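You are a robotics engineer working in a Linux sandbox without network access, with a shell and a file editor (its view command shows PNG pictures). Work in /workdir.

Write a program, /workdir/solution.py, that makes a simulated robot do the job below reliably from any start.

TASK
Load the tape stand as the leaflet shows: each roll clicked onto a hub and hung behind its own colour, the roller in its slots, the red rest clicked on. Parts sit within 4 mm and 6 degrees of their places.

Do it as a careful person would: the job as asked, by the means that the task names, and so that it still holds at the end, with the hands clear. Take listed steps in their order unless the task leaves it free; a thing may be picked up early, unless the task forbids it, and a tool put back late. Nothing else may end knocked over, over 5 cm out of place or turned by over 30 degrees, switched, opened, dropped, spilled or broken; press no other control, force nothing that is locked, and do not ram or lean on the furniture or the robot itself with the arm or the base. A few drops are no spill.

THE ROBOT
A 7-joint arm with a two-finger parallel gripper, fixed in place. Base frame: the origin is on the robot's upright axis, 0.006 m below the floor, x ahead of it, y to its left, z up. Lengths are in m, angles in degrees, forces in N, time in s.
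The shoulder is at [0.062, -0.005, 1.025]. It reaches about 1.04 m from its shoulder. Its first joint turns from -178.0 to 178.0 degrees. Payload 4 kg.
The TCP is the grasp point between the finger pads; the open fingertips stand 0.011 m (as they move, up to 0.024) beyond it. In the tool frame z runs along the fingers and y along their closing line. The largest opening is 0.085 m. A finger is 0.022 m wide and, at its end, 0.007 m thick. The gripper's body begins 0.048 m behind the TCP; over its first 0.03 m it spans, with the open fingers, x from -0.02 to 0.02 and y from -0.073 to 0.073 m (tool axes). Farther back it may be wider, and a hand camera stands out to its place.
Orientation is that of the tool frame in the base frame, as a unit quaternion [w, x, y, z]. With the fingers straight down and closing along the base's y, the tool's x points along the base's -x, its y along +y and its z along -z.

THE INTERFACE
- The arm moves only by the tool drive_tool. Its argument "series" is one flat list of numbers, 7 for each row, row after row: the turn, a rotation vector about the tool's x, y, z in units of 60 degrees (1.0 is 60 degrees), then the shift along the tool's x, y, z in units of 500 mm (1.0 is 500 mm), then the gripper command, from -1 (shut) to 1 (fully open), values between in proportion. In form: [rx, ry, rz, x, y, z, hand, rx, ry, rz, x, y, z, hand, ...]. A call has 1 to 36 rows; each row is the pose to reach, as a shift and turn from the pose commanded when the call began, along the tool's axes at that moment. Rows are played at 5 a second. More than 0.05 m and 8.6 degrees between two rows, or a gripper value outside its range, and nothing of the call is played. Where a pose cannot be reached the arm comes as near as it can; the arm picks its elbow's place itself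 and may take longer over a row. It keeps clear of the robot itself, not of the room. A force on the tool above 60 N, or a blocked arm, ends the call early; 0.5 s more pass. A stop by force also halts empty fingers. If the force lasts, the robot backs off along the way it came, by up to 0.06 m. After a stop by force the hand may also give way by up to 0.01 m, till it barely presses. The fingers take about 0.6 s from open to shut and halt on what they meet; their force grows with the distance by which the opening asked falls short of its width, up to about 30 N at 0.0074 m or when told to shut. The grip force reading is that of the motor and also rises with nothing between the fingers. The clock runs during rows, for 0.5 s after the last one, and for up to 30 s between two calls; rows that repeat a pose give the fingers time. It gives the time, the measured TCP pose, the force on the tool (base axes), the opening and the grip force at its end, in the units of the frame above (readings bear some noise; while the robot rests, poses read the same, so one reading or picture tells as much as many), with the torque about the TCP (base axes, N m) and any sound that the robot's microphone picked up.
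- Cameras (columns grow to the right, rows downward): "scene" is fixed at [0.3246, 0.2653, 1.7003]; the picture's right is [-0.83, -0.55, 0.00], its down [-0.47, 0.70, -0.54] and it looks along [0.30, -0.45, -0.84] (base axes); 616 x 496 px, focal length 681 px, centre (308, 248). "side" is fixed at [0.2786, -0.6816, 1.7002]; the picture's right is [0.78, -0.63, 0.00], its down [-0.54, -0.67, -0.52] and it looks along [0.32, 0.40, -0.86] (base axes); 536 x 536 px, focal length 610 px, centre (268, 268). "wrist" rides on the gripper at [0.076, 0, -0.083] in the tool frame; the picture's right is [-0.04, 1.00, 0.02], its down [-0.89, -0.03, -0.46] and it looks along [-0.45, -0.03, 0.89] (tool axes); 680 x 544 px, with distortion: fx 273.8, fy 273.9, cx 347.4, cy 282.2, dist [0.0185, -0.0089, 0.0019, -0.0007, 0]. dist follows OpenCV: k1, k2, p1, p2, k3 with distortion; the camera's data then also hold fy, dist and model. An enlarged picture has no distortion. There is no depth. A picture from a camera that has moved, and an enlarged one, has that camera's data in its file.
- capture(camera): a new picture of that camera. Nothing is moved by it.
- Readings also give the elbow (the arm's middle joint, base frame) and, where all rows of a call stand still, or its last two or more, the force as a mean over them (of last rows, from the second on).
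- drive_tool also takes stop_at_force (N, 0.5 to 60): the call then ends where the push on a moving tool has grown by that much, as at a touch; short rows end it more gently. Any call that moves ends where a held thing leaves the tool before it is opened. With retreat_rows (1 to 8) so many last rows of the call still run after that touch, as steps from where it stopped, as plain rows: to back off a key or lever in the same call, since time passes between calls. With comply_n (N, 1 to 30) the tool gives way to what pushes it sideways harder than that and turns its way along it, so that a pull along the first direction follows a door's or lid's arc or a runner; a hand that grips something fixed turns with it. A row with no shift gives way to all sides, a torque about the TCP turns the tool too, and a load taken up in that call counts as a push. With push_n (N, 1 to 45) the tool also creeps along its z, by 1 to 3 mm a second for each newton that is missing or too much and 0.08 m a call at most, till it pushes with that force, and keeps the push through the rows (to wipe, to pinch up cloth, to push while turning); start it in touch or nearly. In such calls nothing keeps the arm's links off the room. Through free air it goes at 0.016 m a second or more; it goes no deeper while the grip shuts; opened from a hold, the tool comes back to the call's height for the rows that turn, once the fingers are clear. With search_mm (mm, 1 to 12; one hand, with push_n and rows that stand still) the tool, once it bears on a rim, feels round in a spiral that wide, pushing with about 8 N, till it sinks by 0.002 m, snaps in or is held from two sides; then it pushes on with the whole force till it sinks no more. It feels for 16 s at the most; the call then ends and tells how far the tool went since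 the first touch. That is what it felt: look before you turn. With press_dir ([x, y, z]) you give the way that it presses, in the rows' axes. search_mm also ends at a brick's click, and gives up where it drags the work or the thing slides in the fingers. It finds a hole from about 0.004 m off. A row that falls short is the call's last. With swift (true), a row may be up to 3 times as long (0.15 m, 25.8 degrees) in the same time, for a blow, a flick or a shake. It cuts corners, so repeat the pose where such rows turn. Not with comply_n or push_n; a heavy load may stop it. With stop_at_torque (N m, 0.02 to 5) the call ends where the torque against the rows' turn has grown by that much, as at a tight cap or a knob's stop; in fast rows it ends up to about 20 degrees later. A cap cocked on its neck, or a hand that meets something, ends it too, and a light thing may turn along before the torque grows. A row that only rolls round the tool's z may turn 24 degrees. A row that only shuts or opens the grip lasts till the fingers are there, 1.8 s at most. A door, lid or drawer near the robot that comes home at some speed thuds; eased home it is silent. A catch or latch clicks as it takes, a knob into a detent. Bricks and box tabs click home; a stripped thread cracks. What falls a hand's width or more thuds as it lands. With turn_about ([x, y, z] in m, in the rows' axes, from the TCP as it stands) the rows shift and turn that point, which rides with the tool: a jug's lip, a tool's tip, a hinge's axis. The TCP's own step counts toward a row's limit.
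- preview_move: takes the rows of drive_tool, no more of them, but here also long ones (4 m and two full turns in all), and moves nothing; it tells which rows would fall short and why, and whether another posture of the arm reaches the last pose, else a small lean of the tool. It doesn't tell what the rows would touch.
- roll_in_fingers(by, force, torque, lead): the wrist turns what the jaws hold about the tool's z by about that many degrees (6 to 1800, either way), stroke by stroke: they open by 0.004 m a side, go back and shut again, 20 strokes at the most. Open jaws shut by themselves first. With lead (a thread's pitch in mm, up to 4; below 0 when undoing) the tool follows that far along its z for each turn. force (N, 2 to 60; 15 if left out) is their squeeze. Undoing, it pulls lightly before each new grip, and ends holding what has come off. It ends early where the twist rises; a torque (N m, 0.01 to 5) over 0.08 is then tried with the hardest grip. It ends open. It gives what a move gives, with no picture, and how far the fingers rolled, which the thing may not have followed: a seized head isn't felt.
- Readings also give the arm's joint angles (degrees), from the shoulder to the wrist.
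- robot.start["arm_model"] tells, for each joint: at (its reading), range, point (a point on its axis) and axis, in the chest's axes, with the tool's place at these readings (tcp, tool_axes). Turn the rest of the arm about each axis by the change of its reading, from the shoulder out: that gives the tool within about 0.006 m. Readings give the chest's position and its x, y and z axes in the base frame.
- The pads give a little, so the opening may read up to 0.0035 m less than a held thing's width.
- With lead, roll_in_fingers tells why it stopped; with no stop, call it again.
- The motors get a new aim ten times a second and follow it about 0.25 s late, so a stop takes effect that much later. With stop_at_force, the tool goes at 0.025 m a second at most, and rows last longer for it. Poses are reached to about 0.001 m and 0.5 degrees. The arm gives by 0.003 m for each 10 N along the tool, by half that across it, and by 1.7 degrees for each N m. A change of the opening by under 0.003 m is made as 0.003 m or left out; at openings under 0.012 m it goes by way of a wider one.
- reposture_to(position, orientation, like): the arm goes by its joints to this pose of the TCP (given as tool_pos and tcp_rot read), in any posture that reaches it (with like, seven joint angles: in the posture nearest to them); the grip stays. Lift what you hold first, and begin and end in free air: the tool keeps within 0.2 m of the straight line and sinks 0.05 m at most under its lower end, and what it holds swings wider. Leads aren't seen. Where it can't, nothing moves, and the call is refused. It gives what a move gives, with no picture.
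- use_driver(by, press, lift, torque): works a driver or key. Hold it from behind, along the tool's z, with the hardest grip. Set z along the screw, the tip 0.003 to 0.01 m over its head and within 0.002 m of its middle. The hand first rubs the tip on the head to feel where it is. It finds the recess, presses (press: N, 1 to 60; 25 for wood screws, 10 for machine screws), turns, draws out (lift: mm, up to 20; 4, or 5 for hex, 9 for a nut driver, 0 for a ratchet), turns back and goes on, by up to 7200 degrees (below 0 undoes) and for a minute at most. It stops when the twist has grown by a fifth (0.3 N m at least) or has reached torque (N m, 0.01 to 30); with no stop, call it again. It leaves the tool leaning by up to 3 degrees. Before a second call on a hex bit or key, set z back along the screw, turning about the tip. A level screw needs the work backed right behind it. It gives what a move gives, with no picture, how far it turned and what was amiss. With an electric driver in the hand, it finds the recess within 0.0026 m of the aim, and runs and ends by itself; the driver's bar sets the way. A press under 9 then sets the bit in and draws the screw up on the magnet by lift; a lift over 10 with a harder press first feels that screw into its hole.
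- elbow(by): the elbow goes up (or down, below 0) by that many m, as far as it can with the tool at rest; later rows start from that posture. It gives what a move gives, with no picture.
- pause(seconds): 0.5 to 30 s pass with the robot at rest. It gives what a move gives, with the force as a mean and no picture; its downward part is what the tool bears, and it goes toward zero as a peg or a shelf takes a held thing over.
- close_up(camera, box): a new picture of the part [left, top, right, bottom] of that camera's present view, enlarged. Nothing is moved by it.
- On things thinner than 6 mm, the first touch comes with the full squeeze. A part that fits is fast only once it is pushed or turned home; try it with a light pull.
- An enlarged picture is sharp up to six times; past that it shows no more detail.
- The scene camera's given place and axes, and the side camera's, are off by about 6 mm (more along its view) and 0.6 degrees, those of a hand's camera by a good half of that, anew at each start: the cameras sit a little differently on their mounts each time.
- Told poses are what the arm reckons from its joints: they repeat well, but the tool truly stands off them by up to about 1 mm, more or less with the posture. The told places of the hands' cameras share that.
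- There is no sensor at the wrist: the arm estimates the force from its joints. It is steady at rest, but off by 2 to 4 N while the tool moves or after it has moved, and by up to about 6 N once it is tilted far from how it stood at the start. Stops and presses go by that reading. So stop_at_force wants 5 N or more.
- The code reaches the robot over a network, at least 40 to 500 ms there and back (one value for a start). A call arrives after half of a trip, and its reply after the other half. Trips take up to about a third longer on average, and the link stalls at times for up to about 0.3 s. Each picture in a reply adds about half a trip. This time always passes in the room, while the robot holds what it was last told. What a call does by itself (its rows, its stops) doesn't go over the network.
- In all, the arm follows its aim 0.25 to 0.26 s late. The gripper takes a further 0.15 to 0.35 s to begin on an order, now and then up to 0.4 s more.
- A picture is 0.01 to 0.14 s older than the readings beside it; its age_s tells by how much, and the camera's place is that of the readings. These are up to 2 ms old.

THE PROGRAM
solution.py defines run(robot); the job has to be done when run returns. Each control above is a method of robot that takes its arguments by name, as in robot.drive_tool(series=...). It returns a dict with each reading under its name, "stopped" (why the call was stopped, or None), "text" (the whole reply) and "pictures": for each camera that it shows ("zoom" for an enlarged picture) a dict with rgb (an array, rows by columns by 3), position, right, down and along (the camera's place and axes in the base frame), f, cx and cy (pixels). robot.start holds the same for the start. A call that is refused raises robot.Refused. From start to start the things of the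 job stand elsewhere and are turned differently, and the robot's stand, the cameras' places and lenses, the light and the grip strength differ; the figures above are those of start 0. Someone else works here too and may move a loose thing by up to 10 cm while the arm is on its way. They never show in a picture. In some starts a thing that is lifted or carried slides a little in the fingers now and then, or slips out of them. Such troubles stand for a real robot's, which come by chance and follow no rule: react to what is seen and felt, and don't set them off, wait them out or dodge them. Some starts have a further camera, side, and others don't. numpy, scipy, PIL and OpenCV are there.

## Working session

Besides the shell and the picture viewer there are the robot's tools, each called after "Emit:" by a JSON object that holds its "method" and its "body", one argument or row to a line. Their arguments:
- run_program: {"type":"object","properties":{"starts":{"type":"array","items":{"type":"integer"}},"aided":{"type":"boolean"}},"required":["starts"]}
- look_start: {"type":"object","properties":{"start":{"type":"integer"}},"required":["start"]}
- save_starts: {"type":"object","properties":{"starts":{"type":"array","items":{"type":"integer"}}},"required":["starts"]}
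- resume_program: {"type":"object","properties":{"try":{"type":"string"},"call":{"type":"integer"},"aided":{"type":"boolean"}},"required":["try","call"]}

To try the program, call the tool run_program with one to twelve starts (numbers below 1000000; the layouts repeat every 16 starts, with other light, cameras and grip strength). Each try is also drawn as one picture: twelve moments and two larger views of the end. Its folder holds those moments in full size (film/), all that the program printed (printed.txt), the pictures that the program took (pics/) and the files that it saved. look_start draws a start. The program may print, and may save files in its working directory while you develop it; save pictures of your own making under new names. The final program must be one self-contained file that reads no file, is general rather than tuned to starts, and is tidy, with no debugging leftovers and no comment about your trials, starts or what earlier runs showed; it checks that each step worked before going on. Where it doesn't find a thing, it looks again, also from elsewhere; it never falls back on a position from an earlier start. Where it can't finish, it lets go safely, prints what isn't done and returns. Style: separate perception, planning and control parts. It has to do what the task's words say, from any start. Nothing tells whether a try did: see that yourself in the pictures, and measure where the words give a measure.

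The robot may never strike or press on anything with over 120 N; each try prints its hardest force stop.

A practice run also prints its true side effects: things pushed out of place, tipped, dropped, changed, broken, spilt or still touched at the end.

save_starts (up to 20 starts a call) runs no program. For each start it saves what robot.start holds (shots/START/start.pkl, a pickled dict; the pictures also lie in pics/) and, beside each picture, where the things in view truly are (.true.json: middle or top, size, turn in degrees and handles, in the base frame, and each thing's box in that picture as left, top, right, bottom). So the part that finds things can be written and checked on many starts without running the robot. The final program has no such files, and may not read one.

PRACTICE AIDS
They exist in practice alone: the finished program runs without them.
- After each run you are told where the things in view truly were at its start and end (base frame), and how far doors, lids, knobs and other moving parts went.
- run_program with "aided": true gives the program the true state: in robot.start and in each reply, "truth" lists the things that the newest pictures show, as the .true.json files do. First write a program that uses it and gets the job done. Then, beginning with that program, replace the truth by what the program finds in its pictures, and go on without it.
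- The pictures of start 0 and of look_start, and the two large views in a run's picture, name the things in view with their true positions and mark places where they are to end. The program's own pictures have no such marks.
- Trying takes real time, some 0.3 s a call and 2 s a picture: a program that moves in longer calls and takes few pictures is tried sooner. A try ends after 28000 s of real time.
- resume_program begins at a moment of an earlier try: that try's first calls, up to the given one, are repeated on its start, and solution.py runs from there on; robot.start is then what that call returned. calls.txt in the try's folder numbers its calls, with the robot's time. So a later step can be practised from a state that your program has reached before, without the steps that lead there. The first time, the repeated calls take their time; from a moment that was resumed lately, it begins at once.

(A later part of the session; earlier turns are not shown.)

Emit:
{"method": "run_program", "body": {
  "starts": [12,8,2],
  "aided": true
}}

```text
start 12: the program ran to its end; ended at 2149 s after 1034 calls; force stops 0; side effects: none; picture: runs/046_start12/film.png
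truly, at the start (base frame, m): tape hub middle [0.653, 0.067, 0.844], turned 18.0 degrees; tape hub middle [0.614, 0.17, 0.847], turned -85.0 degrees; tape hub middle [0.607, 0.251, 0.847], turned -85.0 degrees; guide roller middle [0.652, -0.362, 0.838], turned 5.0 degrees; pink marking tape roll middle [0.733, 0.269, 0.833], turned -19.0 degrees; green marking tape roll middle [0.746, 0.115, 0.833], turned -160.0 degrees; orange marking tape roll middle [0.716, 0.202, 0.833], turned -172.0 degrees; red tape rest middle [0.773, -0.408, 0.831], turned 44.0 degrees
truly, at the end (base frame, m): tape hub middle [0.695, 0.065, 0.837], turned 71.0 degrees; tape hub middle [0.721, -0.085, 0.877], turned 5.0 degrees; tape hub middle [0.716, -0.024, 0.877], turned -175.0 degrees; guide roller middle [0.652, -0.362, 0.838], turned 5.0 degrees; pink marking tape roll middle [0.716, -0.024, 0.877], turned 5.0 degrees; green marking tape roll middle [0.721, -0.085, 0.877], turned -175.0 degrees; orange marking tape roll middle [0.716, 0.202, 0.833], turned -172.0 degrees; red tape rest middle [0.773, -0.408, 0.831], turned 44.0 degrees; tape stand base middle [0.681, -0.09, 0.855], turned -85.0 degrees; tape stand parts board middle [0.695, -0.088, 0.824], turned -85.0 degrees; tape stand leaflet middle [0.96, -0.149, 0.955], turned -86.0 degrees
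Trying again: the hub could not go to its seat as it lay.
Trying again: the hub could not go to its seat as it lay.
Trying again: the hub could not go to its seat as it lay.
Trying again: the hub could not go to its seat as it lay.
Trying again: the hub could not go to its seat as it lay.
Trying again: the hub could not go to its seat as it lay.
Trying again: the hub could not go to its seat as it lay.
Trying again: the hub could not go to its seat as it lay.
Trying again: the hub could not go to its seat as it lay.
Trying again: the hub could not go to its seat as it lay.
Trying again: the hub could not go to its seat as it lay.
Trying again: the hub could not go to its seat as it lay.
Trying again: the hub could not go to its seat as it lay.
Trying again: the hub could not go to its seat as it lay.
Trying again: the hub could not go to its seat as it lay.
Trying again: the hub could not go to its seat as it lay.
Trying again: the hub could not go to its seat as it lay.
Trying again: the hub could not go to its seat as it lay.
Trying again: the hub could not go to its seat as it lay.
Trying again: the hub could not go to its seat as it lay.
Trying again: the hub could not go to its seat as it lay.
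Trying again: the hub could not go to its seat as it lay.
Trying again: the hub could not go to its seat as it lay.
Trying again: the hub could not go to its seat as it lay.
Trying again: the hub could not go to its seat as it lay.
Trying again: the hub could not go to its seat as it lay.
Trying again: the hub could not go to its seat as it lay.
Trying again: the hub could not go to its seat as it lay.
Trying again: the hub could not go to its seat as it lay.
Trying again: the hub could not go to its seat as it lay.
Trying again: the hub could not go to its seat as it lay.
Not done: orange, roller, rest.

start 8: the program ran to its end; ended at 662 s after 329 calls; force stops 0; side effects: none; picture: runs/046_start8/film.png
truly, at the start (base frame, m): tape hub middle [0.61, -0.077, 0.876], turned -88.0 degrees; tape hub middle [0.608, 0.012, 0.876], turned -88.0 degrees; tape hub middle [0.605, 0.101, 0.876], turned -175.0 degrees; guide roller middle [0.613, -0.569, 0.865], turned 2.0 degrees; pink marking tape roll middle [0.718, 0.022, 0.86], turned -125.0 degrees; green marking tape roll middle [0.72, 0.098, 0.86], turned -116.0 degrees; orange marking tape roll middle [0.723, -0.08, 0.86], turned -74.0 degrees; red tape rest middle [0.733, -0.629, 0.858], turned 99.0 degrees
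truly, at the end (base frame, m): tape hub middle [0.709, -0.34, 0.908], turned 2.0 degrees; tape hub middle [0.708, -0.272, 0.908], turned -178.0 degrees; tape hub middle [0.705, -0.205, 0.908], turned -178.0 degrees; guide roller middle [0.649, -0.276, 0.894], turned 1.0 degrees; pink marking tape roll middle [0.705, -0.205, 0.908], turned -178.0 degrees; green marking tape roll middle [0.708, -0.272, 0.908], turned -178.0 degrees; orange marking tape roll middle [0.709, -0.34, 0.908], turned 2.0 degrees; red tape rest middle [0.615, -0.276, 0.898], turned 92.0 degrees; tape stand base middle [0.662, -0.274, 0.884], turned -88.0 degrees; tape stand parts board middle [0.678, -0.274, 0.85], turned -88.0 degrees; tape stand leaflet middle [0.948, -0.258, 0.981], turned -88.0 degrees
Trying again: the roller does not go into its seat as it is held.
The tape stand is loaded.

start 2: the program ran to its end; ended at 525 s after 294 calls; force stops 0; side effects: none; picture: runs/046_start2/film.png
truly, at the start (base frame, m): tape hub middle [0.57, 0.075, 0.872], turned -86.0 degrees; tape hub middle [0.564, 0.16, 0.872], turned -86.0 degrees; tape hub middle [0.557, 0.244, 0.872], turned -86.0 degrees; guide roller middle [0.596, -0.394, 0.862], turned 4.0 degrees; pink marking tape roll middle [0.693, 0.074, 0.857], turned 110.0 degrees; green marking tape roll middle [0.675, 0.182, 0.857], turned 8.0 degrees; orange marking tape roll middle [0.664, 0.255, 0.857], turned -121.0 degrees; red tape rest middle [0.699, -0.439, 0.855], turned 103.0 degrees; tape stand base middle [0.629, -0.111, 0.88], turned -86.0 degrees; tape stand parts board middle [0.644, -0.11, 0.848], turned -86.0 degrees
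truly, at the end (base frame, m): tape hub middle [0.677, -0.172, 0.903], turned 4.0 degrees; tape hub middle [0.672, -0.107, 0.903], turned -176.0 degrees; tape hub middle [0.668, -0.043, 0.903], turned -176.0 degrees; guide roller middle [0.617, -0.112, 0.889], turned 4.0 degrees; pink marking tape roll middle [0.668, -0.043, 0.903], turned -176.0 degrees; green marking tape roll middle [0.672, -0.107, 0.903], turned 4.0 degrees; orange marking tape roll middle [0.677, -0.172, 0.903], turned -176.0 degrees; red tape rest middle [0.584, -0.114, 0.893], turned 94.0 degrees; tape stand base middle [0.629, -0.111, 0.88], turned -86.0 degrees; tape stand parts board middle [0.644, -0.11, 0.848], turned -86.0 degrees; tape stand leaflet middle [0.921, -0.093, 0.994], turned -90.0 degrees
The tape stand is loaded.
```

```bash
cd /workdir && for d in runs/046_*; do echo == $d; sed -n '/STAGED/,$p' $d/log.txt | grep -E "STAGED|load|PRINT|REFUSED|route" | cut -c1-100 | head -12; done
```

```text
== runs/046_start12
== runs/046_start2
[233 402s] STAGED SAG 26
[237 410s] load sup 0.75 slid [-6.4  0.3 16.9] 26.8deg roller/ [ -7.6  -4.6 196.8] tilt 115.2 hd 80.
[241 439s] load sup 0.76 slid [ 0.8  0.2 -0.1] 0.1deg roller/ [-13.   -0.8 219.2] tilt 90.0 hd 89.7 
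[243 443s] load sup 0.76 slid [-0.4 -0.4 -0.4] 0.0deg roller/ [-14.   -0.2  86.8] tilt 90.1 hd 90.2 
[251 454s] load sup 0.82 slid [ 0.   0.2 -0.1] 0.1deg roller/ [-13.5   0.6  41.9] tilt 90.1 hd 90.2 
[266 480s] STAGED SAG 26
[270 488s] load sup 0.80 slid [-1.4  0.6  8.5] 25.7deg rest/ [-45.7  -5.6 160.6] tilt 64.2 hd -90.2 
[273 493s] load sup 0.91 slid [ 0.1  0.  -0.6] 0.0deg rest/ [-45.2   0.3 166.8] tilt 90.2 hd -89.9 u
[275 496s] load sup 0.90 slid [ 0.5 -0.  -0.1] 0.1deg rest/ [-45.5  -0.9  90.7] tilt 89.7 hd -90.0 u
[294 522s] PRINT The tape stand is loaded.
== runs/046_start8
[224 432s] STAGED SAG 45
[224 432s] PRINT Trying again: the roller does not go into its seat as it is held.
[227 437s] load sup 0.77 slid [-21.9   0.5  21.6] 44.6deg roller/ [  -0.4 -300.9  148.7] tilt 124.5 
[231 454s] load sup 0.79 slid [ 0.2  0.4 -0.4] 0.2deg roller/ [  0.1 291.  204. ] tilt 90.3 hd 90.4 
[233 457s] load sup 0.79 slid [-0.2 -0.1  0.2] 0.0deg roller/ [ -0.5 291.1  57.9] tilt 89.9 hd 90.4 
[259 518s] load sup 0.77 slid [-1.3  0.6  3.4] 5.0deg roller/ [-28.3  10.1 220.1] tilt 94.7 hd 89.0 
[261 522s] load sup 0.77 slid [-0.2  0.2 -0.9] 0.2deg roller/ [-15.1   1.   86. ] tilt 95.1 hd 88.9 
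[263 528s] load sup 0.80 slid [ 0.1  0.4 -0.2] 0.1deg roller/ [-14.5   0.3  88.4] tilt 90.1 hd 90.1 
[271 545s] load sup 0.77 slid [-0.3 -0.1  0.4] 0.1deg roller/ [-15.8  -0.2  45. ] tilt 89.2 hd 90.0 
[299 600s] STAGED SAG 45
[302 606s] load sup 0.91 slid [-8.1  0.8 -2.6] 44.1deg rest/ [-48.7   8.4 179.4] tilt 134.1 hd -90.4
[304 620s] load sup 0.91 slid [-0.1  0.3  0.3] 0.2deg rest/ [-47.9   0.2 155.6] tilt 90.2 hd -90.3 u
```

```bash
cd /workdir; ls; ls src; wc -l src/*; head -c 7000 runs/046_start12/log.txt
```

```text
dev
pics
runs
shots
solution.py
src
start0
a_geometry.py
b_shape.py
c_kit.py
d_perception.py
e_planning.py
f_control.py
g_job.py
  113 src/a_geometry.py
  133 src/b_shape.py
  271 src/c_kit.py
  661 src/d_perception.py
  408 src/e_planning.py
  162 src/f_control.py
  424 src/g_job.py
 2172 total
[8 13s] calib 2 sup 0.90 [684.2 -87.1 824.4] scale 0.9552 [-0.9  0.9 -0.6] [ 0.5 -0.2  0. ] worst 0.15
[12 22s] calib 3 sup 0.92 [681.  -89.1 825.7] scale 0.9523 [ 1.4  3.8 -1. ] [ 0.5 -0.1 -0.2] worst 0.29
[16 31s] calib 4 sup 0.89 [681.  -89.2 825.6] scale 0.9534 [ 1.5  4.1 -1.2] [ 0.5 -0.1 -0.2] worst 0.39
[20 40s] calib 5 sup 0.89 [680.9 -88.9 824.8] scale 0.9528 [ 1.3  4.  -0.3] [ 0.5 -0.1 -0.1] worst 0.31
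[20 40s] === STEP pink
[25 50s] identify OK 3 sup 0.93 roll/pink [ 83.5 352.3   9.1] tilt 0.0 hd -158.2 ERR [-1.2  0.5  0.8] Ttilt 0 cpu 0.1
[26 50s] identify OK 3 sup 0.92 roll/green [ 83.1 197.4   9.1] tilt 0.0 hd -12.6 ERR [-0.4  0.2  0.8] Ttilt 0 cpu 0.1
[27 50s] identify OK 3 sup 0.93 roll/orange [ 60.8 286.4   9.1] tilt 0.0 hd 42.5 ERR [-0.7 -0.2  0.8] Ttilt 0 cpu 0.1
[28 50s] identify OK 5 sup 0.83 hub/ [-42.8 344.7  25. ] tilt 0.0 hd -4.1 ERR [-0.2 -0.5  2.8] Ttilt 0 cpu 0.2
[29 50s] identify OK 5 sup 0.84 hub/ [-42.8 263.8  25. ] tilt 0.0 hd -174.7 ERR [ 0.1 -0.1  2.7] Ttilt 0 cpu 0.2
[30 50s] identify OK 5 sup 0.83 hub/ [ 41.5 160.7  13.5] tilt 107.9 hd 179.8 ERR [-0.5  0.9  1.3] Ttilt 108 cpu 0.2
[31 50s] identify no 2 sup -0.57 roller/ [-72.7  -0.1  11.7] tilt 89.9 hd -90.1 ERR [-43.6 266.3  -1.6] Ttilt 90 cpu 0.3
[31 50s] surveyed ['pink', 'green', 'orange', 'hub', 'hub', 'hub'] cpu 8.6
[31 50s] plan_grip None
[31 50s] plan_grip cost 0.6 tilt 26 camhd -23 hold [ 2.9  0.  18.7] open 38 skew 0 q [ 18.  43.   0.  86.  35.  45. -68.] cpu 0.3
[31 50s] plan_grip cost 0.2 tilt 26 camhd 50 hold [ 2.9  0.  18.7] open 38 skew 0 q [ -5.  41.  -0.  89. -34.  40.  80.] cpu 0.2
[31 50s] plan_grip cost 0.2 tilt 6 camhd 5 hold [-7.8  0.  19.5] open 38 skew 0 q [ 6. 61.  0. 40. -0. 85. -1.] cpu 0.0
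[31 50s] plan_grip cost 0.1 tilt 10 camhd 37 hold [-7.8  0.  19.5] open 38 skew 0 q [11. 55.  0. 53. 11. 73. 23.] cpu 0.1
[31 50s] plan_grip cost 0.3 tilt 26 camhd -85 hold [ 2.9  0.  18.7] open 38 skew 0 q [  19.   59.    0.   50.   26.   78. -110.] cpu 0.2
[31 50s] plan_grip cost 0.2 tilt 26 camhd -40 hold [ 2.9  0.  18.7] open 38 skew 0 q [ 17.  44.   0.  82.  32.  43. -78.] cpu 0.1
[31 50s] plan_grip cost 0.1 tilt 6 camhd -40 hold [-7.8  0.  19.5] open 38 skew 0 q [  4.  59.   0.  44.  -4.  81. -43.] cpu 0.1
[31 50s] plan_grip cost 0.0 tilt 6 camhd 5 hold [-7.8  0.  19.5] open 38 skew 0 q [-22.  58.  -0.  46.   3.  81.  26.] cpu 0.0
[31 50s] plan_grip cost 0.2 tilt 26 camhd 5 hold [ 2.9  0.  18.7] open 38 skew 0 q [-31.  40.  -0.  92. -30.  31.  60.] cpu 0.2
[31 50s] plan_grip cost 0.2 tilt 26 camhd 50 hold [ 2.9  0.  18.7] open 38 skew 0 q [-36.  51.  -0.  68. -29.  63. 100.] cpu 0.2
[31 50s] plan_grip cost 0.2 tilt 10 camhd -8 hold [-7.8  0.  19.5] open 38 skew 0 q [-17.  60.  -0.  41.  10.  82.   8.] cpu 0.0
[31 50s] plan_grip cost 0.2 tilt 26 camhd 5 hold [ 2.9  0.  18.7] open 38 skew 0 q [-29.  42.  -0.  86. -27.  32.  55.] cpu 0.2
[31 50s] plan_grip None
[31 50s] plan_grip None
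[34 65s] leaflet [[184, -316, -11], [184, 132, -11]]
[34 65s] PRINT Trying again: the hub could not go to its seat as it lay.
[34 65s] === STEP pink
[34 65s] plan_grip cost 0.0 tilt 10 camhd 30 hold [-2.2  0.  14.9] open 69 skew 0 q [21. 60.  0. 45. -2. 65.  9.] cpu 0.0
[38 72s] identify OK 1 sup 0.93 roll/pink [ 83.9 352.2   9.1] tilt 0.0 hd 136.9 ERR [-0.7  0.5  0.8] Ttilt 0 cpu 0.1
[42 78s] feel [ 0.2 -0.4 -0.7] 0.35deg F [-1.3 -0.2 -1.2]
[43 80s] closed 53.6 F [-1.2  0.3 -1.9]
[44 82s] plan_placing cost 0.0 tilt 10 camhd 5 hold [-2.2  0.  14.9] open 68 skew 0 q [ 27.  42.   0.  80.   5.  48. -24.] cpu 0.0
[48 88s] load sup 0.90 slid [-0.7  0.4 -0.4] 0.3deg roll/pink [-74.1 345.8  68.7] tilt 0.2 hd -102.2 ERR [-0.6 -0.3  1.4] Ttilt 0 w 53.6 cpu 0.3
[49 88s] seat sup 0.90 [ 0.1 -0.7  0.7] [ 0.  -0.2 -0. ]
[51 91s] feel [0.8 0.2 0.9] 0.21deg F [ 1.3  1.2 -0.7]
[55 98s] feel [ 0.1 -0.5  1. ] 0.58deg F [ 0.9  1.1 -0.1]
[56 98s] load sup 0.92 slid [-0.2  0.1  0.4] 0.2deg roll/pink [-43.2 345.   24.6] tilt 0.7 hd -161.9 ERR [-0.7 -0.3  1.4] Ttilt 1 w 53.6 cpu 0.3
[60 102s] NOTE drive_tool ['heard: snap'] F [-1.3, -1.0, 12.1] w 0.0536
[61 104s] press True (-0.1:0,1,4) (-0.3:-1,0,8) (-0.5:-2,-0,10) (-1.5:-1,-1,12) (-1.4:0,1,1)
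[63 107s] plan_grip cost 1.2 tilt 64 camhd -60 hold [-8.7  0.   4.2] open 69 skew 0 q [  51.   69.    0.   59.   57.   89. -132.] cpu 0.1
[68 116s] identify OK 1 sup 0.93 spool/pink [-43.2 346.6  23.6] tilt 0.0 hd -2.8 ERR [-0.9  1.3  1.4] Ttilt 0 cpu 0.8
[72 123s] feel [-0.4 -0.2  0.4] 0.23deg F [-0.5  3.3 -5.9]
[73 125s] closed 54.4 F [-0.2  3.4 -5.2]
[74 127s] plan_placing cost 0.3 tilt 26 camhd -82 hold [-8.7  0.   4.2] open 68 skew 0 q [-14.  59.  -0.  46. -26.  81. -64.] cpu 0.0
[79 136s] load sup 0.90 slid [-0.8  0.2  0.7] 0.3deg spool/pink [40.4 62.6 98.6] tilt 89.8 hd -89.5 ERR [-0.7  0.1  0.4] Ttilt 90 w 54.4 cpu 0.5
[80 136s] seat sup 0.88 [-0.2 -0.1 -0.4] [-0.2  0.1 -0.1]
[82 139s] feel [-0.1  0.8  0.1] 0.50deg F [-1.8 -1.2 -2.3]
[86 146s] feel [-0.2 -0.   0.2] 0.29deg F [-0.3 -0.3  0. ]
[87 146s] load sup 0.93 slid [ 0.   0.4 -0.4] 0.2deg spool/pink [39.9 61.2 53.3] tilt 90.0 hd -89.8 ERR [-1.  -0.3  1. ] Ttilt 90 w 54.4 cpu 0.4
[90 150s] seated True sup 0.93 [-0.6 -0.5  0.1] spool/pink [40.1 61.1 53.2] tilt 90.1 hd -90.3 ERR [-0.8 -0.4  0.9] Ttilt 90
[90 150s] === STEP green
[90 150s] plan_grip cost 0.0 tilt 10 camhd 0 hold [-2.2  0.  14.9] open 69 skew 0 q [ 10.  55.   0.  55.   2.  60. -11.] cpu 0.0
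[96 158s] identify OK 1 sup 0.93 roll/green [ 83.  197.2   9.1] tilt 0.0 hd -100.6 ERR [-0.5  0.   0.8] Ttilt 0 cpu 0.1
[100 164s] feel [ 0.3  0.5 -0.5] 0.42deg F [ 2.1  1.8 -1.7]
[101 166s] closed 54.4 F [ 1.9  1.5 -1.7]
[102 168s] plan_placing cost 0.0 tilt 10 camhd 5 hold [-2.2  0.  14.9] open 68 skew 0 q [ 18.  40.   0.  86.   3.  45. -15.] cpu 0.0
[106 173s] load sup 0.91 slid [0.1 0.7 0. ] 0.2deg roll/green [-73.5 264.1  68.6] tilt 0.2 hd -164.3 ERR [-0.5  0.3  1.4] Ttilt 0 w 54.4 cpu 0.3
[107 173s] seat sup 0.90 [ 0.2 -0.7  0.6] [ 0.1 -0.2  0. ]
[109 177s] feel [-0.  -0.2 -0.1] 0.36deg F [ 0.1  0.3 -2.7]
[113 184s] feel [-0.   0.1  0.4] 0.29deg F [ 0.3  0.8 -0.4]
[114 184s] load sup 0.93 slid [-0.2  0.3 -0.4] 0.1deg roll/green [-43.6 263.6  24.7] tilt 0.2 hd -71.8 ERR [-0.6 -0.4  1.5] Ttilt 0 w 54.4 cpu 0.2
[118 189s] NOTE drive_tool ['heard: snap'] F [-4.1, -1.5, 12.9] w 0.0544
[119 190s] press True (-0.1:-0,1,3) (0.0:-1,-1,8) (-0.1:-3,-1,10) (-1.0:-4,-2,13) (-0.9:-0,1,0)
[121 193s] plan_grip cost 1.0 tilt 55 camhd -75 hold [-8.4  0.   5.9] open 69 skew 0 q [  41.   65.    0.   58.   47.   89. -131.] cpu 0.0
[126 202s] identify OK 1 sup 0.93 spool/green [-42.8 265.1  23.8] tilt 0.0 hd 113.2 ERR [-1.   1.2  1.5] Ttilt 0 cpu 0.8
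[130 210s] feel [-0.1 -0.7 -0.4] 0.11deg F [ 0.6  1.8 -7.3]
[131 212s] closed 54.0 F [ 0.5  1.7 -7.5]
[132 214s] plan_placing cost 0.6 tilt 38 camhd -74 hold [-8.4  0.   5.9] open 68 skew 0 q [-24.  61.  -0.  46. -38.  82. -47.] cpu 0.0
[137 223s] load sup 0.89 slid [-0.6  0.3  0.1] 0.1deg spool/green [40.   1.3 98.3] tilt 90.1 
```

```bash
cd /workdir; ls runs/046_start12 runs/046_start12/film; cat runs/046_start12/printed.txt | uniq -c; cat dev/build.sh; cat dev/sagged.py
```

```text
runs/046_start12:
calls.pkl
calls.txt
film
film.png
log.txt
pics
printed.txt
solution.py

runs/046_start12/film:
00_0s.png
01_50s.png
02_114s.png
03_184s.png
04_294s.png
05_459s.png
06_711s.png
07_880s.png
08_1093s.png
09_1354s.png
10_1759s.png
11_2149s.png
     31 Trying again: the hub could not go to its seat as it lay.
      1 Not done: orange, roller, rest.
#!/bin/bash
# build.sh [final] [extra files]
cd /workdir
cat src/[a-z]_*.py > solution.py
if [ "$1" != final ]; then cat dev/hooks.py "$@" >> solution.py; fi
python -c "import ast;ast.parse(open('solution.py').read())" && wc -l solution.py
_pick = Job.pick; _once = set()
def _p(self, part, targets):
    r = _pick(self, part, targets); arm = self.arm
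    if r and part.kind in BARS and part.kind not in _once:
        _once.add(part.kind); y = self.scene.stand.pose.p[1]
        deg = 45 if y < -0.2 else 26 if y < -0.05 else 35
        held, pads = arm.held(), arm.tool.out(PADS)
        axis = arm.tool.y * (np.cross(Z, held.pose.p - pads) @ arm.tool.y)
        arm.load = held.at(arm.tool.inverse() @ held.pose.turned(turn(axis, -deg), pads)); _log("STAGED SAG", deg)
    return r
Job.pick = _p
```

```bash
cd /workdir; cat src/g_job.py
```

```text
# ======================================================================================
# The job
# ======================================================================================

class Job:
    ROUNDS, ATTEMPTS, PATIENCE = 3, 10, 4000  # The patience is in seconds.
    SMALLEST_SCALE = 0.85 * MM

    # The distance, twist and slant of the views in which the stand is measured.
    STAND_VIEWS = [(0.25, 0, 15), (0.22, 75, 30), (0.18, 0, 0), (0.22, -75, 30),
                   (0.24, 45, 20), (0.24, -45, 20)]

    # Spots over which to look for parts, in the stand's frame, and the twists and slants.
    SPOTS = [(10, 270), (0, -310), (0, 0), (-220, 230), (-220, -230), (0, 480), (0, -480)]
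    SEARCH_ANGLES = [(0, 0), (70, 25), (-70, 25)]

    def __init__(self, robot):
        self.robot = robot
        self.arm = Arm(robot)
        self.camera = Camera(robot, self.arm)
        self.scene = None
        self.deadline = self.arm.time + self.PATIENCE
        self.lookouts = deque(itertools.product((0, -30, 30), (30, 45, 12)))
        self.angles = deque(self.SEARCH_ANGLES)

    # ---- Getting about ----

    def swing_over(self, goal):
        """Bring the hand high over a pose, unless it is nearly there. Tells whether it went."""
        arm = self.arm
        distance, degrees = arm.tool.gap(goal)
        if distance < 0.012 and degrees < 6:
            return False
        route = plan_route(self.scene, arm.tool, goal, arm.load)
        if route is None:
            raise Setback("there is no clear way for the hand")
        above = tool_for(route[0])
        if length(above.p - arm.tool.p) > 0.003 and not arm.line(above):
            raise Setback("the hand is caught")
        for joints in route[1:]:
            arm.swing_to(joints)
        return True

    def descend(self, goal):
        if not self.arm.line(goal, rest=2) or length(goal.p - self.arm.tool.p) > 0.01:
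            raise Setback("the hand did not get to its place")

    def travel(self, goal):
        self.swing_over(goal)
        self.descend(goal)

    def view(self, point, distance, twist=0, slant=0):
        tool = plan_view(self.scene, self.camera.bracket, point, distance, twist, slant)
        if tool:
            self.travel(tool)
            self.arm.open_to(FULL_OPENING)
        return tool is not None

    # ---- Looking ----

    def sight_stand(self):
        for yaw, tilt in self.lookouts:
            lookout = Pose(turn(Y, -tilt) @ DOWN, (0.42, 0, 1.14)).turned(turn(Z, yaw), SHOULDER)
            self.arm.swing_to(joints_for(lookout.matrix())[0])
            self.arm.line(lookout, rest=2)
            for guess, *_ in stand_guesses(self.camera.take(), self.SMALLEST_SCALE):
                picture = self.camera.take(guess.corners(), 0.04)
                stand = find_stand(picture, self.SMALLEST_SCALE)
                if stand:
                    return picture, fit(stand, picture, CLOSE).thing
        raise Setback("the stand is not in sight")

    def measure_stand(self):
        """Find the stand's pose and size, and the camera's error, from several sides."""
        self.camera.correction = Pose()
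        sightings = [self.sight_stand()]
        self.scene = Scene(sightings[0][1], read_label(sightings))
        for how in self.STAND_VIEWS:
            stand = self.scene.stand
            if len(sightings) == 5 or not self.view(stand.out((0, 0, 30)), *how):
                continue
            picture = self.camera.take(stand.corners(), 0.06 if len(sightings) == 1 else 0.01)
            seen, support = fit(find_stand(picture, stand.scale) or stand, picture, CLOSE)
            stand, correction, disagreement = calibrate(sightings + [(picture, seen)])
            if support > CONVINCING and disagreement < 3 and 0.6 < stand.scale / MM < 1.4:
                sightings.append((picture, seen))
                self.scene, self.camera.correction = Scene(stand, read_label(sightings)), correction
        if len(sightings) < 4 or not self.scene.bay_colours:
            self.lookouts.rotate(-1)
            raise Setback("the views of the stand do not agree")

    def measure_leaflet(self):
        """See where the leaflet stands, so that the room beside it can be searched and used."""
        stand = self.scene.stand
        if self.scene.backdrop.shape is BACKDROP and self.view(stand.out((170, 0, 0)), 0.38, 0, 25):
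            foot = find_leaflet(self.camera.take(), self.scene)
            if foot is not None:
                self.scene.backdrop = Thing(backdrop_shape(*foot), stand.pose, stand.scale)

    def survey(self, sought):
        """Note the parts in view whose places are not known, and forget those that have
        gone. A sought part that has been handled before may lie on top of other things."""
        scene, wide = self.scene, self.camera.take()
        overview = Overview(wide, scene)

        def in_view(part):
            return wide.shows(part.cloud(), scene.things(part)).mean() > 0.5

        for part in scene.loose:
            if in_view(part) and fit(part, wide, UPRIGHT, scene.things(part)).support < 0.4:
                scene.forget(part)
        for name in (*TAPE_COLOURS, "hub", *BARS):
            if scene.missing(name) <= 0:
                continue
            hints = scene.hints.get(name, []) if name == sought else []
            sightings = overview.find(*scene.sort_of(name), bool(hints))
            tries = scene.missing(name) + (3 if name == sought else 0)
            for guesses in sightings[:tries] + [[hint] for hint in hints if in_view(hint)]:
                if scene.missing(name) > 0:
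                    part = identify(guesses, self.camera.take(guesses[0].corners(), 0.02), scene)
                    if part:
                        scene.note(part)

    def find(self, name):
        """The loose parts of a name. Looks over the bench if none is known."""
        scene = self.scene
        spots = [scene.stand.out((x, y, 0)) for x, y in self.SPOTS]
        last = np.r_[scene.last_seen.get(name, spots[name in BARS])[:2], spots[0][2]]
        spots = [last] + sorted((spot for spot in spots if length(spot - last) > 0.05),
                                key=lambda spot: length(spot - last))
        views = [(last, 0.28, *how) for how in self.angles]
        views += [(spot, 0.3, *how) for how in self.angles for spot in spots[1:]]
        while not scene.named(name):
            if not views:
                self.measure_leaflet()
                raise Setback(f"the {name} is not in sight")
            if self.view(*views.pop(0)):
                self.survey(name)
        return scene.named(name)

    def look_at_load(self):
        """Measure how the load sits in the fingers. Tells whether it was seen."""
        arm, expected = self.arm, self.arm.held()
        picture = self.camera.take(expected.corners(), 0.02)
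        seen = find_load(expected, arm.tool, picture, self.scene.things())
        if seen:
            arm.load = seen.at(arm.tool.inverse() @ seen.pose)
        return seen is not None

    def look_at_seat(self, seat):
        """The seat as it is seen from here, which cancels the arm's own errors."""
        scene, anchor = self.scene, seat.anchor
        others = [thing for thing in scene.things(anchor) if thing is not anchor]
        seen = best_fit([anchor], self.camera.take(anchor.corners()), (UPRIGHT,),
                        others + [self.arm.held()])
        if seen.support < CONFIRMING:
            scene.forget(anchor)
            raise Setback("the seat is not where it was")
        return seat._replace(anchor=seen.thing)

    def is_in_place(self, part):
        """Whether a picture shows a part at its pose."""
        others = [thing for thing in self.scene.things(part) if thing.name != part.name]
        seen = best_fit([part], self.camera.take(part.corners()), (UPRIGHT, CLOSE), others,
                        doubt=lambda seen: seen.pose.p[2] < part.pose.p[2] - 0.0035)
        return seen.support > CONFIRMING and is_near(seen.thing, part, 0.0038, 5)

    # ---- Handling ----

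    def pick(self, part, targets):
        """Take a part so that it can go to one of some poses. Tells whether there was a way."""
        arm, scene, pivot = self.arm, self.scene, part.pose.p
        for _ in range(6):
            grip = plan_grip(scene, part, targets)
            if grip is None:
                return False
            self.travel(grip.tool.shifted(-APPROACH * grip.tool.z))
            arm.open_to(max(grip.opening, 0.05))
            scene.forget(part)
            planned = part
            part = identify(swivelled(part, pivot), self.camera.take(part.corners(), 0.02), scene)
            if part is None:
                raise Setback(f"the {planned.name} is not where it was")
            if not is_near(part, planned, 0.005, 4):
                continue
            tool = motion(planned, part) @ grip.tool
            scene.hints[part.name] = [part, part.at(targets[0])]
            arm.open_to(grip.opening)
            arm.align(tool.shifted(-0.035 * tool.z))
            if arm.feel(tool, 0.005) < 0.003:
                arm.open_to(0)
            if not grip.skew and -0.0045 < arm.opening - grip.hold.width < 0.003:
                arm.load = part.at(grip.hold.hand.inverse())
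                arm.line(tool.shifted(LIFT * Z), 0.005)
                return True
            self.release(grip)
            if not grip.skew:
                break
            part, pivot = part.at(tool @ grip.hold.hand.inverse()), tool.out(PADS)
        raise Setback(f"the fingers did not get hold of the {part.name}")

    def hover(self, targets, aside=0.0, near=None):
        """Bring the load over one of some poses, and see how it sits in the fingers there;
        a bar is also looked at before it comes down. Gives the stance that would put the
        load at that pose, and whether it was seen."""
        arm, seen, arrived = self.arm, False, False
        for _ in range(5):
            stance = plan_placing(self.scene, arm.load, arm.opening, targets, near)
            if stance is None or arrived and near.gap(stance.tool)[1] < 5:
                break
            near, expected = stance.tool, arm.load
            goal = near.shifted(HOVER * Z - aside * unit(level(near.x)))
            if self.swing_over(goal) and expected.kind in BARS:
                self.look_at_load()
            seen, arrived = False, is_near(arm.load, expected, 0.012, 7)
            if arrived:
                self.descend(goal)
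                seen = self.look_at_load()
        return stance, seen

    def insert(self, seat):
        """Lower the load into its seat. Gives the stance and the force before the touch."""
        arm, tool, clicks = self.arm, None, self.arm.clicks
        for _ in range(5):
            if not all(self.hover([seat.pose], 0 if seat.anchor.shape is STAND else 0.03, tool)):
                break
            goal = self.look_at_seat(seat).pose
            stance = plan_placing(self.scene, arm.load, arm.opening, [goal], arm.tool)
            if stance is None:
                break
            tool = stance.tool
            arm.line(tool.shifted(HOVER * Z))
            entry = tool.shifted((seat.entry * seat.anchor.scale + 0.004) * Z)
            if arm.feel(entry, 0.005) < 0.003:
                arm.align(entry)
                unloaded = arm.force
                arm.feel(tool, 0.002)
                engaged = arm.load.at(goal.shifted(0.0015 * Z))
                if arm.clicks > clicks or (self.look_at_load()
                                           and is_near(arm.held(), engaged, 0.0038, 4)):
                    return stance, unloaded
            arm.line(tool.shifted(HOVER * Z), 0.008)
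        raise Setback(f"the {arm.load.name} does not go into its seat as it is held")

    def release(self, stance):
        self.arm.open_to(stance.opening)
        self.arm.back_off()

    def set_down(self, places=None):
        """Lay the load on a free part of the board, by touch."""
        arm, scene = self.arm, self.scene
        places = places or free_places(scene, arm.held())
        if not places:
            raise Setback(f"there is no free place for the {arm.load.name}")
        planned = plan_placing(scene, arm.load, arm.opening, places)
        stance, seen = self.hover(places)
        if stance is None:
            stance, seen = planned or plan_letting_go(arm.load, arm.opening, places[0].p), False
        self.travel(stance.tool.shifted(HOVER * Z))
        arm.feel(stance.tool.shifted(-(0.001 if seen else 0.01) * Z))
        scene.last_seen[arm.load.name] = arm.held().pose.p
        self.release(stance)

    def tip_over(self, rest):
        """Roll the rest from its side onto its face. Tells whether there was a way."""
        arm, plan = self.arm, plan_tipping(self.scene, rest)
        if plan:
            tool, arc = plan
            self.travel(tool.shifted(LIFT * Z))
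            arm.open_to(0)
            arm.align(tool.shifted(0.008 * Z))
            arm.feel(tool.shifted(-0.008 * Z), 0.001)
            for shift in (-0.003 * Z, *np.diff(arc, axis=0)):
                arm.play(shift)
            arm.back_off()
        return plan is not None

    def lay_out(self, part, seat):
        """Move a part to where it lies more handily. Tells whether there was a way."""
        for places in (handy_places(self.scene, part, seat.pose), free_places(self.scene, part)):
            if places and self.pick(part, places):
                self.set_down(places)
                return True
        return False

    def fetch(self, part, seat):
        """Carry a part into its seat; one that lies awkwardly is first laid out afresh."""
        scene = self.scene
        scene.fallen.discard(part.name)
        if self.pick(part, [seat.pose]):
            return self.insert(seat)
        if not (part.kind == "rest" and self.tip_over(part) or self.lay_out(part, seat)):
            self.angles.rotate()
            self.measure_leaflet()
        scene.forget(part)
        raise Setback(f"the {part.name} could not go to its seat as it lay")

    def click_on(self, part, seat):
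        """Put a part on its seat, unless it lies there, and press it till it clicks."""
        arm, clicks, seated = self.arm, self.arm.clicks, part.at(seat.pose)
        try:
            if part.name in self.scene.fallen or not is_near(part, seated, 0.005, 6):
                stance, unloaded = self.fetch(part, seat)
                if arm.clicks == clicks and length(level(arm.tool.out(PADS) - seat.pose.p)) < 0.03:
                    arm.press(unloaded, 32, 0.005)
                self.release(stance)
            if arm.clicks == clicks:
                self.tamp(seated)
        finally:
            self.scene.forget(part)
            if arm.clicks > clicks:
                self.scene.clicked.add(part.name)
        if arm.clicks == clicks:
            raise Setback(f"the {part.name} did not click")

    def tamp(self, part):
        """Press a part home with the fingertips."""
        arm = self.arm
        self.scene.note(part)
        stance = plan_tamping(self.scene, part)
        if stance:
            self.travel(stance.tool.shifted(LIFT * Z))
            arm.open_to(stance.opening)
            unloaded, clicks = arm.force, arm.clicks
            arm.feel(stance.tool, 0.002)
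            if arm.clicks == clicks:
                arm.press(unloaded, 50, 0.009)
            arm.back_off()

    # ---- The steps ----

    def ready_hub(self, roll):
        """A bare hub that stands in a socket; stray hubs are put into sockets first."""
        scene = self.scene
        hubs = self.find("hub")
        seated = [hub for hub in hubs if scene.socket_under(hub) and angle(hub.pose.z, Z) < 8]
        for hub in (hub for hub in hubs if hub not in seated):
            room = Room(scene, hub)
            seat = max((seat_in_socket(socket) for socket in scene.sockets[::-1]),
                       key=lambda seat: room.around(hub.at(seat.pose.shifted(0.02 * Z))))
            self.release(self.fetch(hub, seat)[0])
            if not self.is_in_place(hub.at(seat.pose)):
                raise Setback("the hub does not stand in its socket")
            seated.append(hub.at(seat.pose))
            scene.note(seated[-1])
        hub = max(seated, key=lambda hub: (length(hub.pose.p - roll.pose.p) < 0.01, hub.pose.p[1]))
        return hub.at(seat_in_socket(scene.socket_under(hub)).pose)

    def mount_roll(self, colour):
        hub = self.ready_hub(self.find(colour)[0])
        self.click_on(self.find(colour)[0], seat_on_hub(hub))
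        self.scene.forget(hub)
        self.scene.note(self.scene.part("spool", colour, hub.pose))

    def fit_part(self, name):
        """Put one part in its place on the stand."""
        scene, seat = self.scene, seat_on_stand(self.scene, name)
        if name in TAPE_COLOURS and name not in scene.clicked:
            self.mount_roll(name)
        part = self.find(name)[0]
        seated = part.at(seat.pose)
        there = is_near(part, seated, 0.004, 5)
        if name == "rest":
            if name not in scene.clicked or not there:
                self.click_on(part, seat)
        elif name in scene.fallen or not there:
            self.release(self.fetch(part, seat)[0])
        scene.forget(part)
        scene.last_seen[name] = seat.pose.p
        if not self.is_in_place(seated):
            raise Setback(f"the {name} does not sit in its place")
        scene.placed[name] = seated

    def inspect(self):
        """Look at the loaded stand from above, and strike off what is out of place."""
        scene = self.scene
        self.view(scene.stand.out((0, 0, 45)), 0.25, slant=10)
        for name, part in list(scene.placed.items()):
            if not self.is_in_place(part):
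                del scene.placed[name]

    def persist(self, step, *arguments):
        """Try a step till it works. Tells whether it did."""
        for _ in range(self.ATTEMPTS):
            try:
                if self.arm.load:
                    self.set_down()
                step(*arguments)
                return True
            except (Setback, self.robot.Refused) as setback:
                print(f"Trying again: {setback}.")
                if isinstance(setback, Dropped):
                    self.scene.fallen.add(setback.part.name)
                    self.scene.last_seen[setback.part.name] = setback.part.pose.p
            if self.arm.time > self.deadline:
                break
        return False

    def do(self):
        """Each round measures the stand afresh, loads what is missing and inspects it all."""
        names, clicked, done = (*TAPE_COLOURS, *BARS), set(), []
        for _ in range(self.ROUNDS):
            if len(done) == len(names) or not self.persist(self.measure_stand):
                break
            scene = self.scene
            scene.clicked = clicked
            for name in done:
                scene.placed[name] = scene.part(*scene.sort_of(name),
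                                                seat_on_stand(scene, name).pose)
            for name in (*scene.bay_colours, *BARS):
                if name not in done and not self.persist(self.fit_part, name):
                    break
            self.persist(self.inspect)
            done = list(scene.placed)
        if self.arm.load:
            self.arm.lower_and_let_go()
        missing = [name for name in names if name not in done]
        print(f"Not done: {', '.join(missing)}." if missing else "The tape stand is loaded.")


def run(robot):
    Job(robot).do()
```

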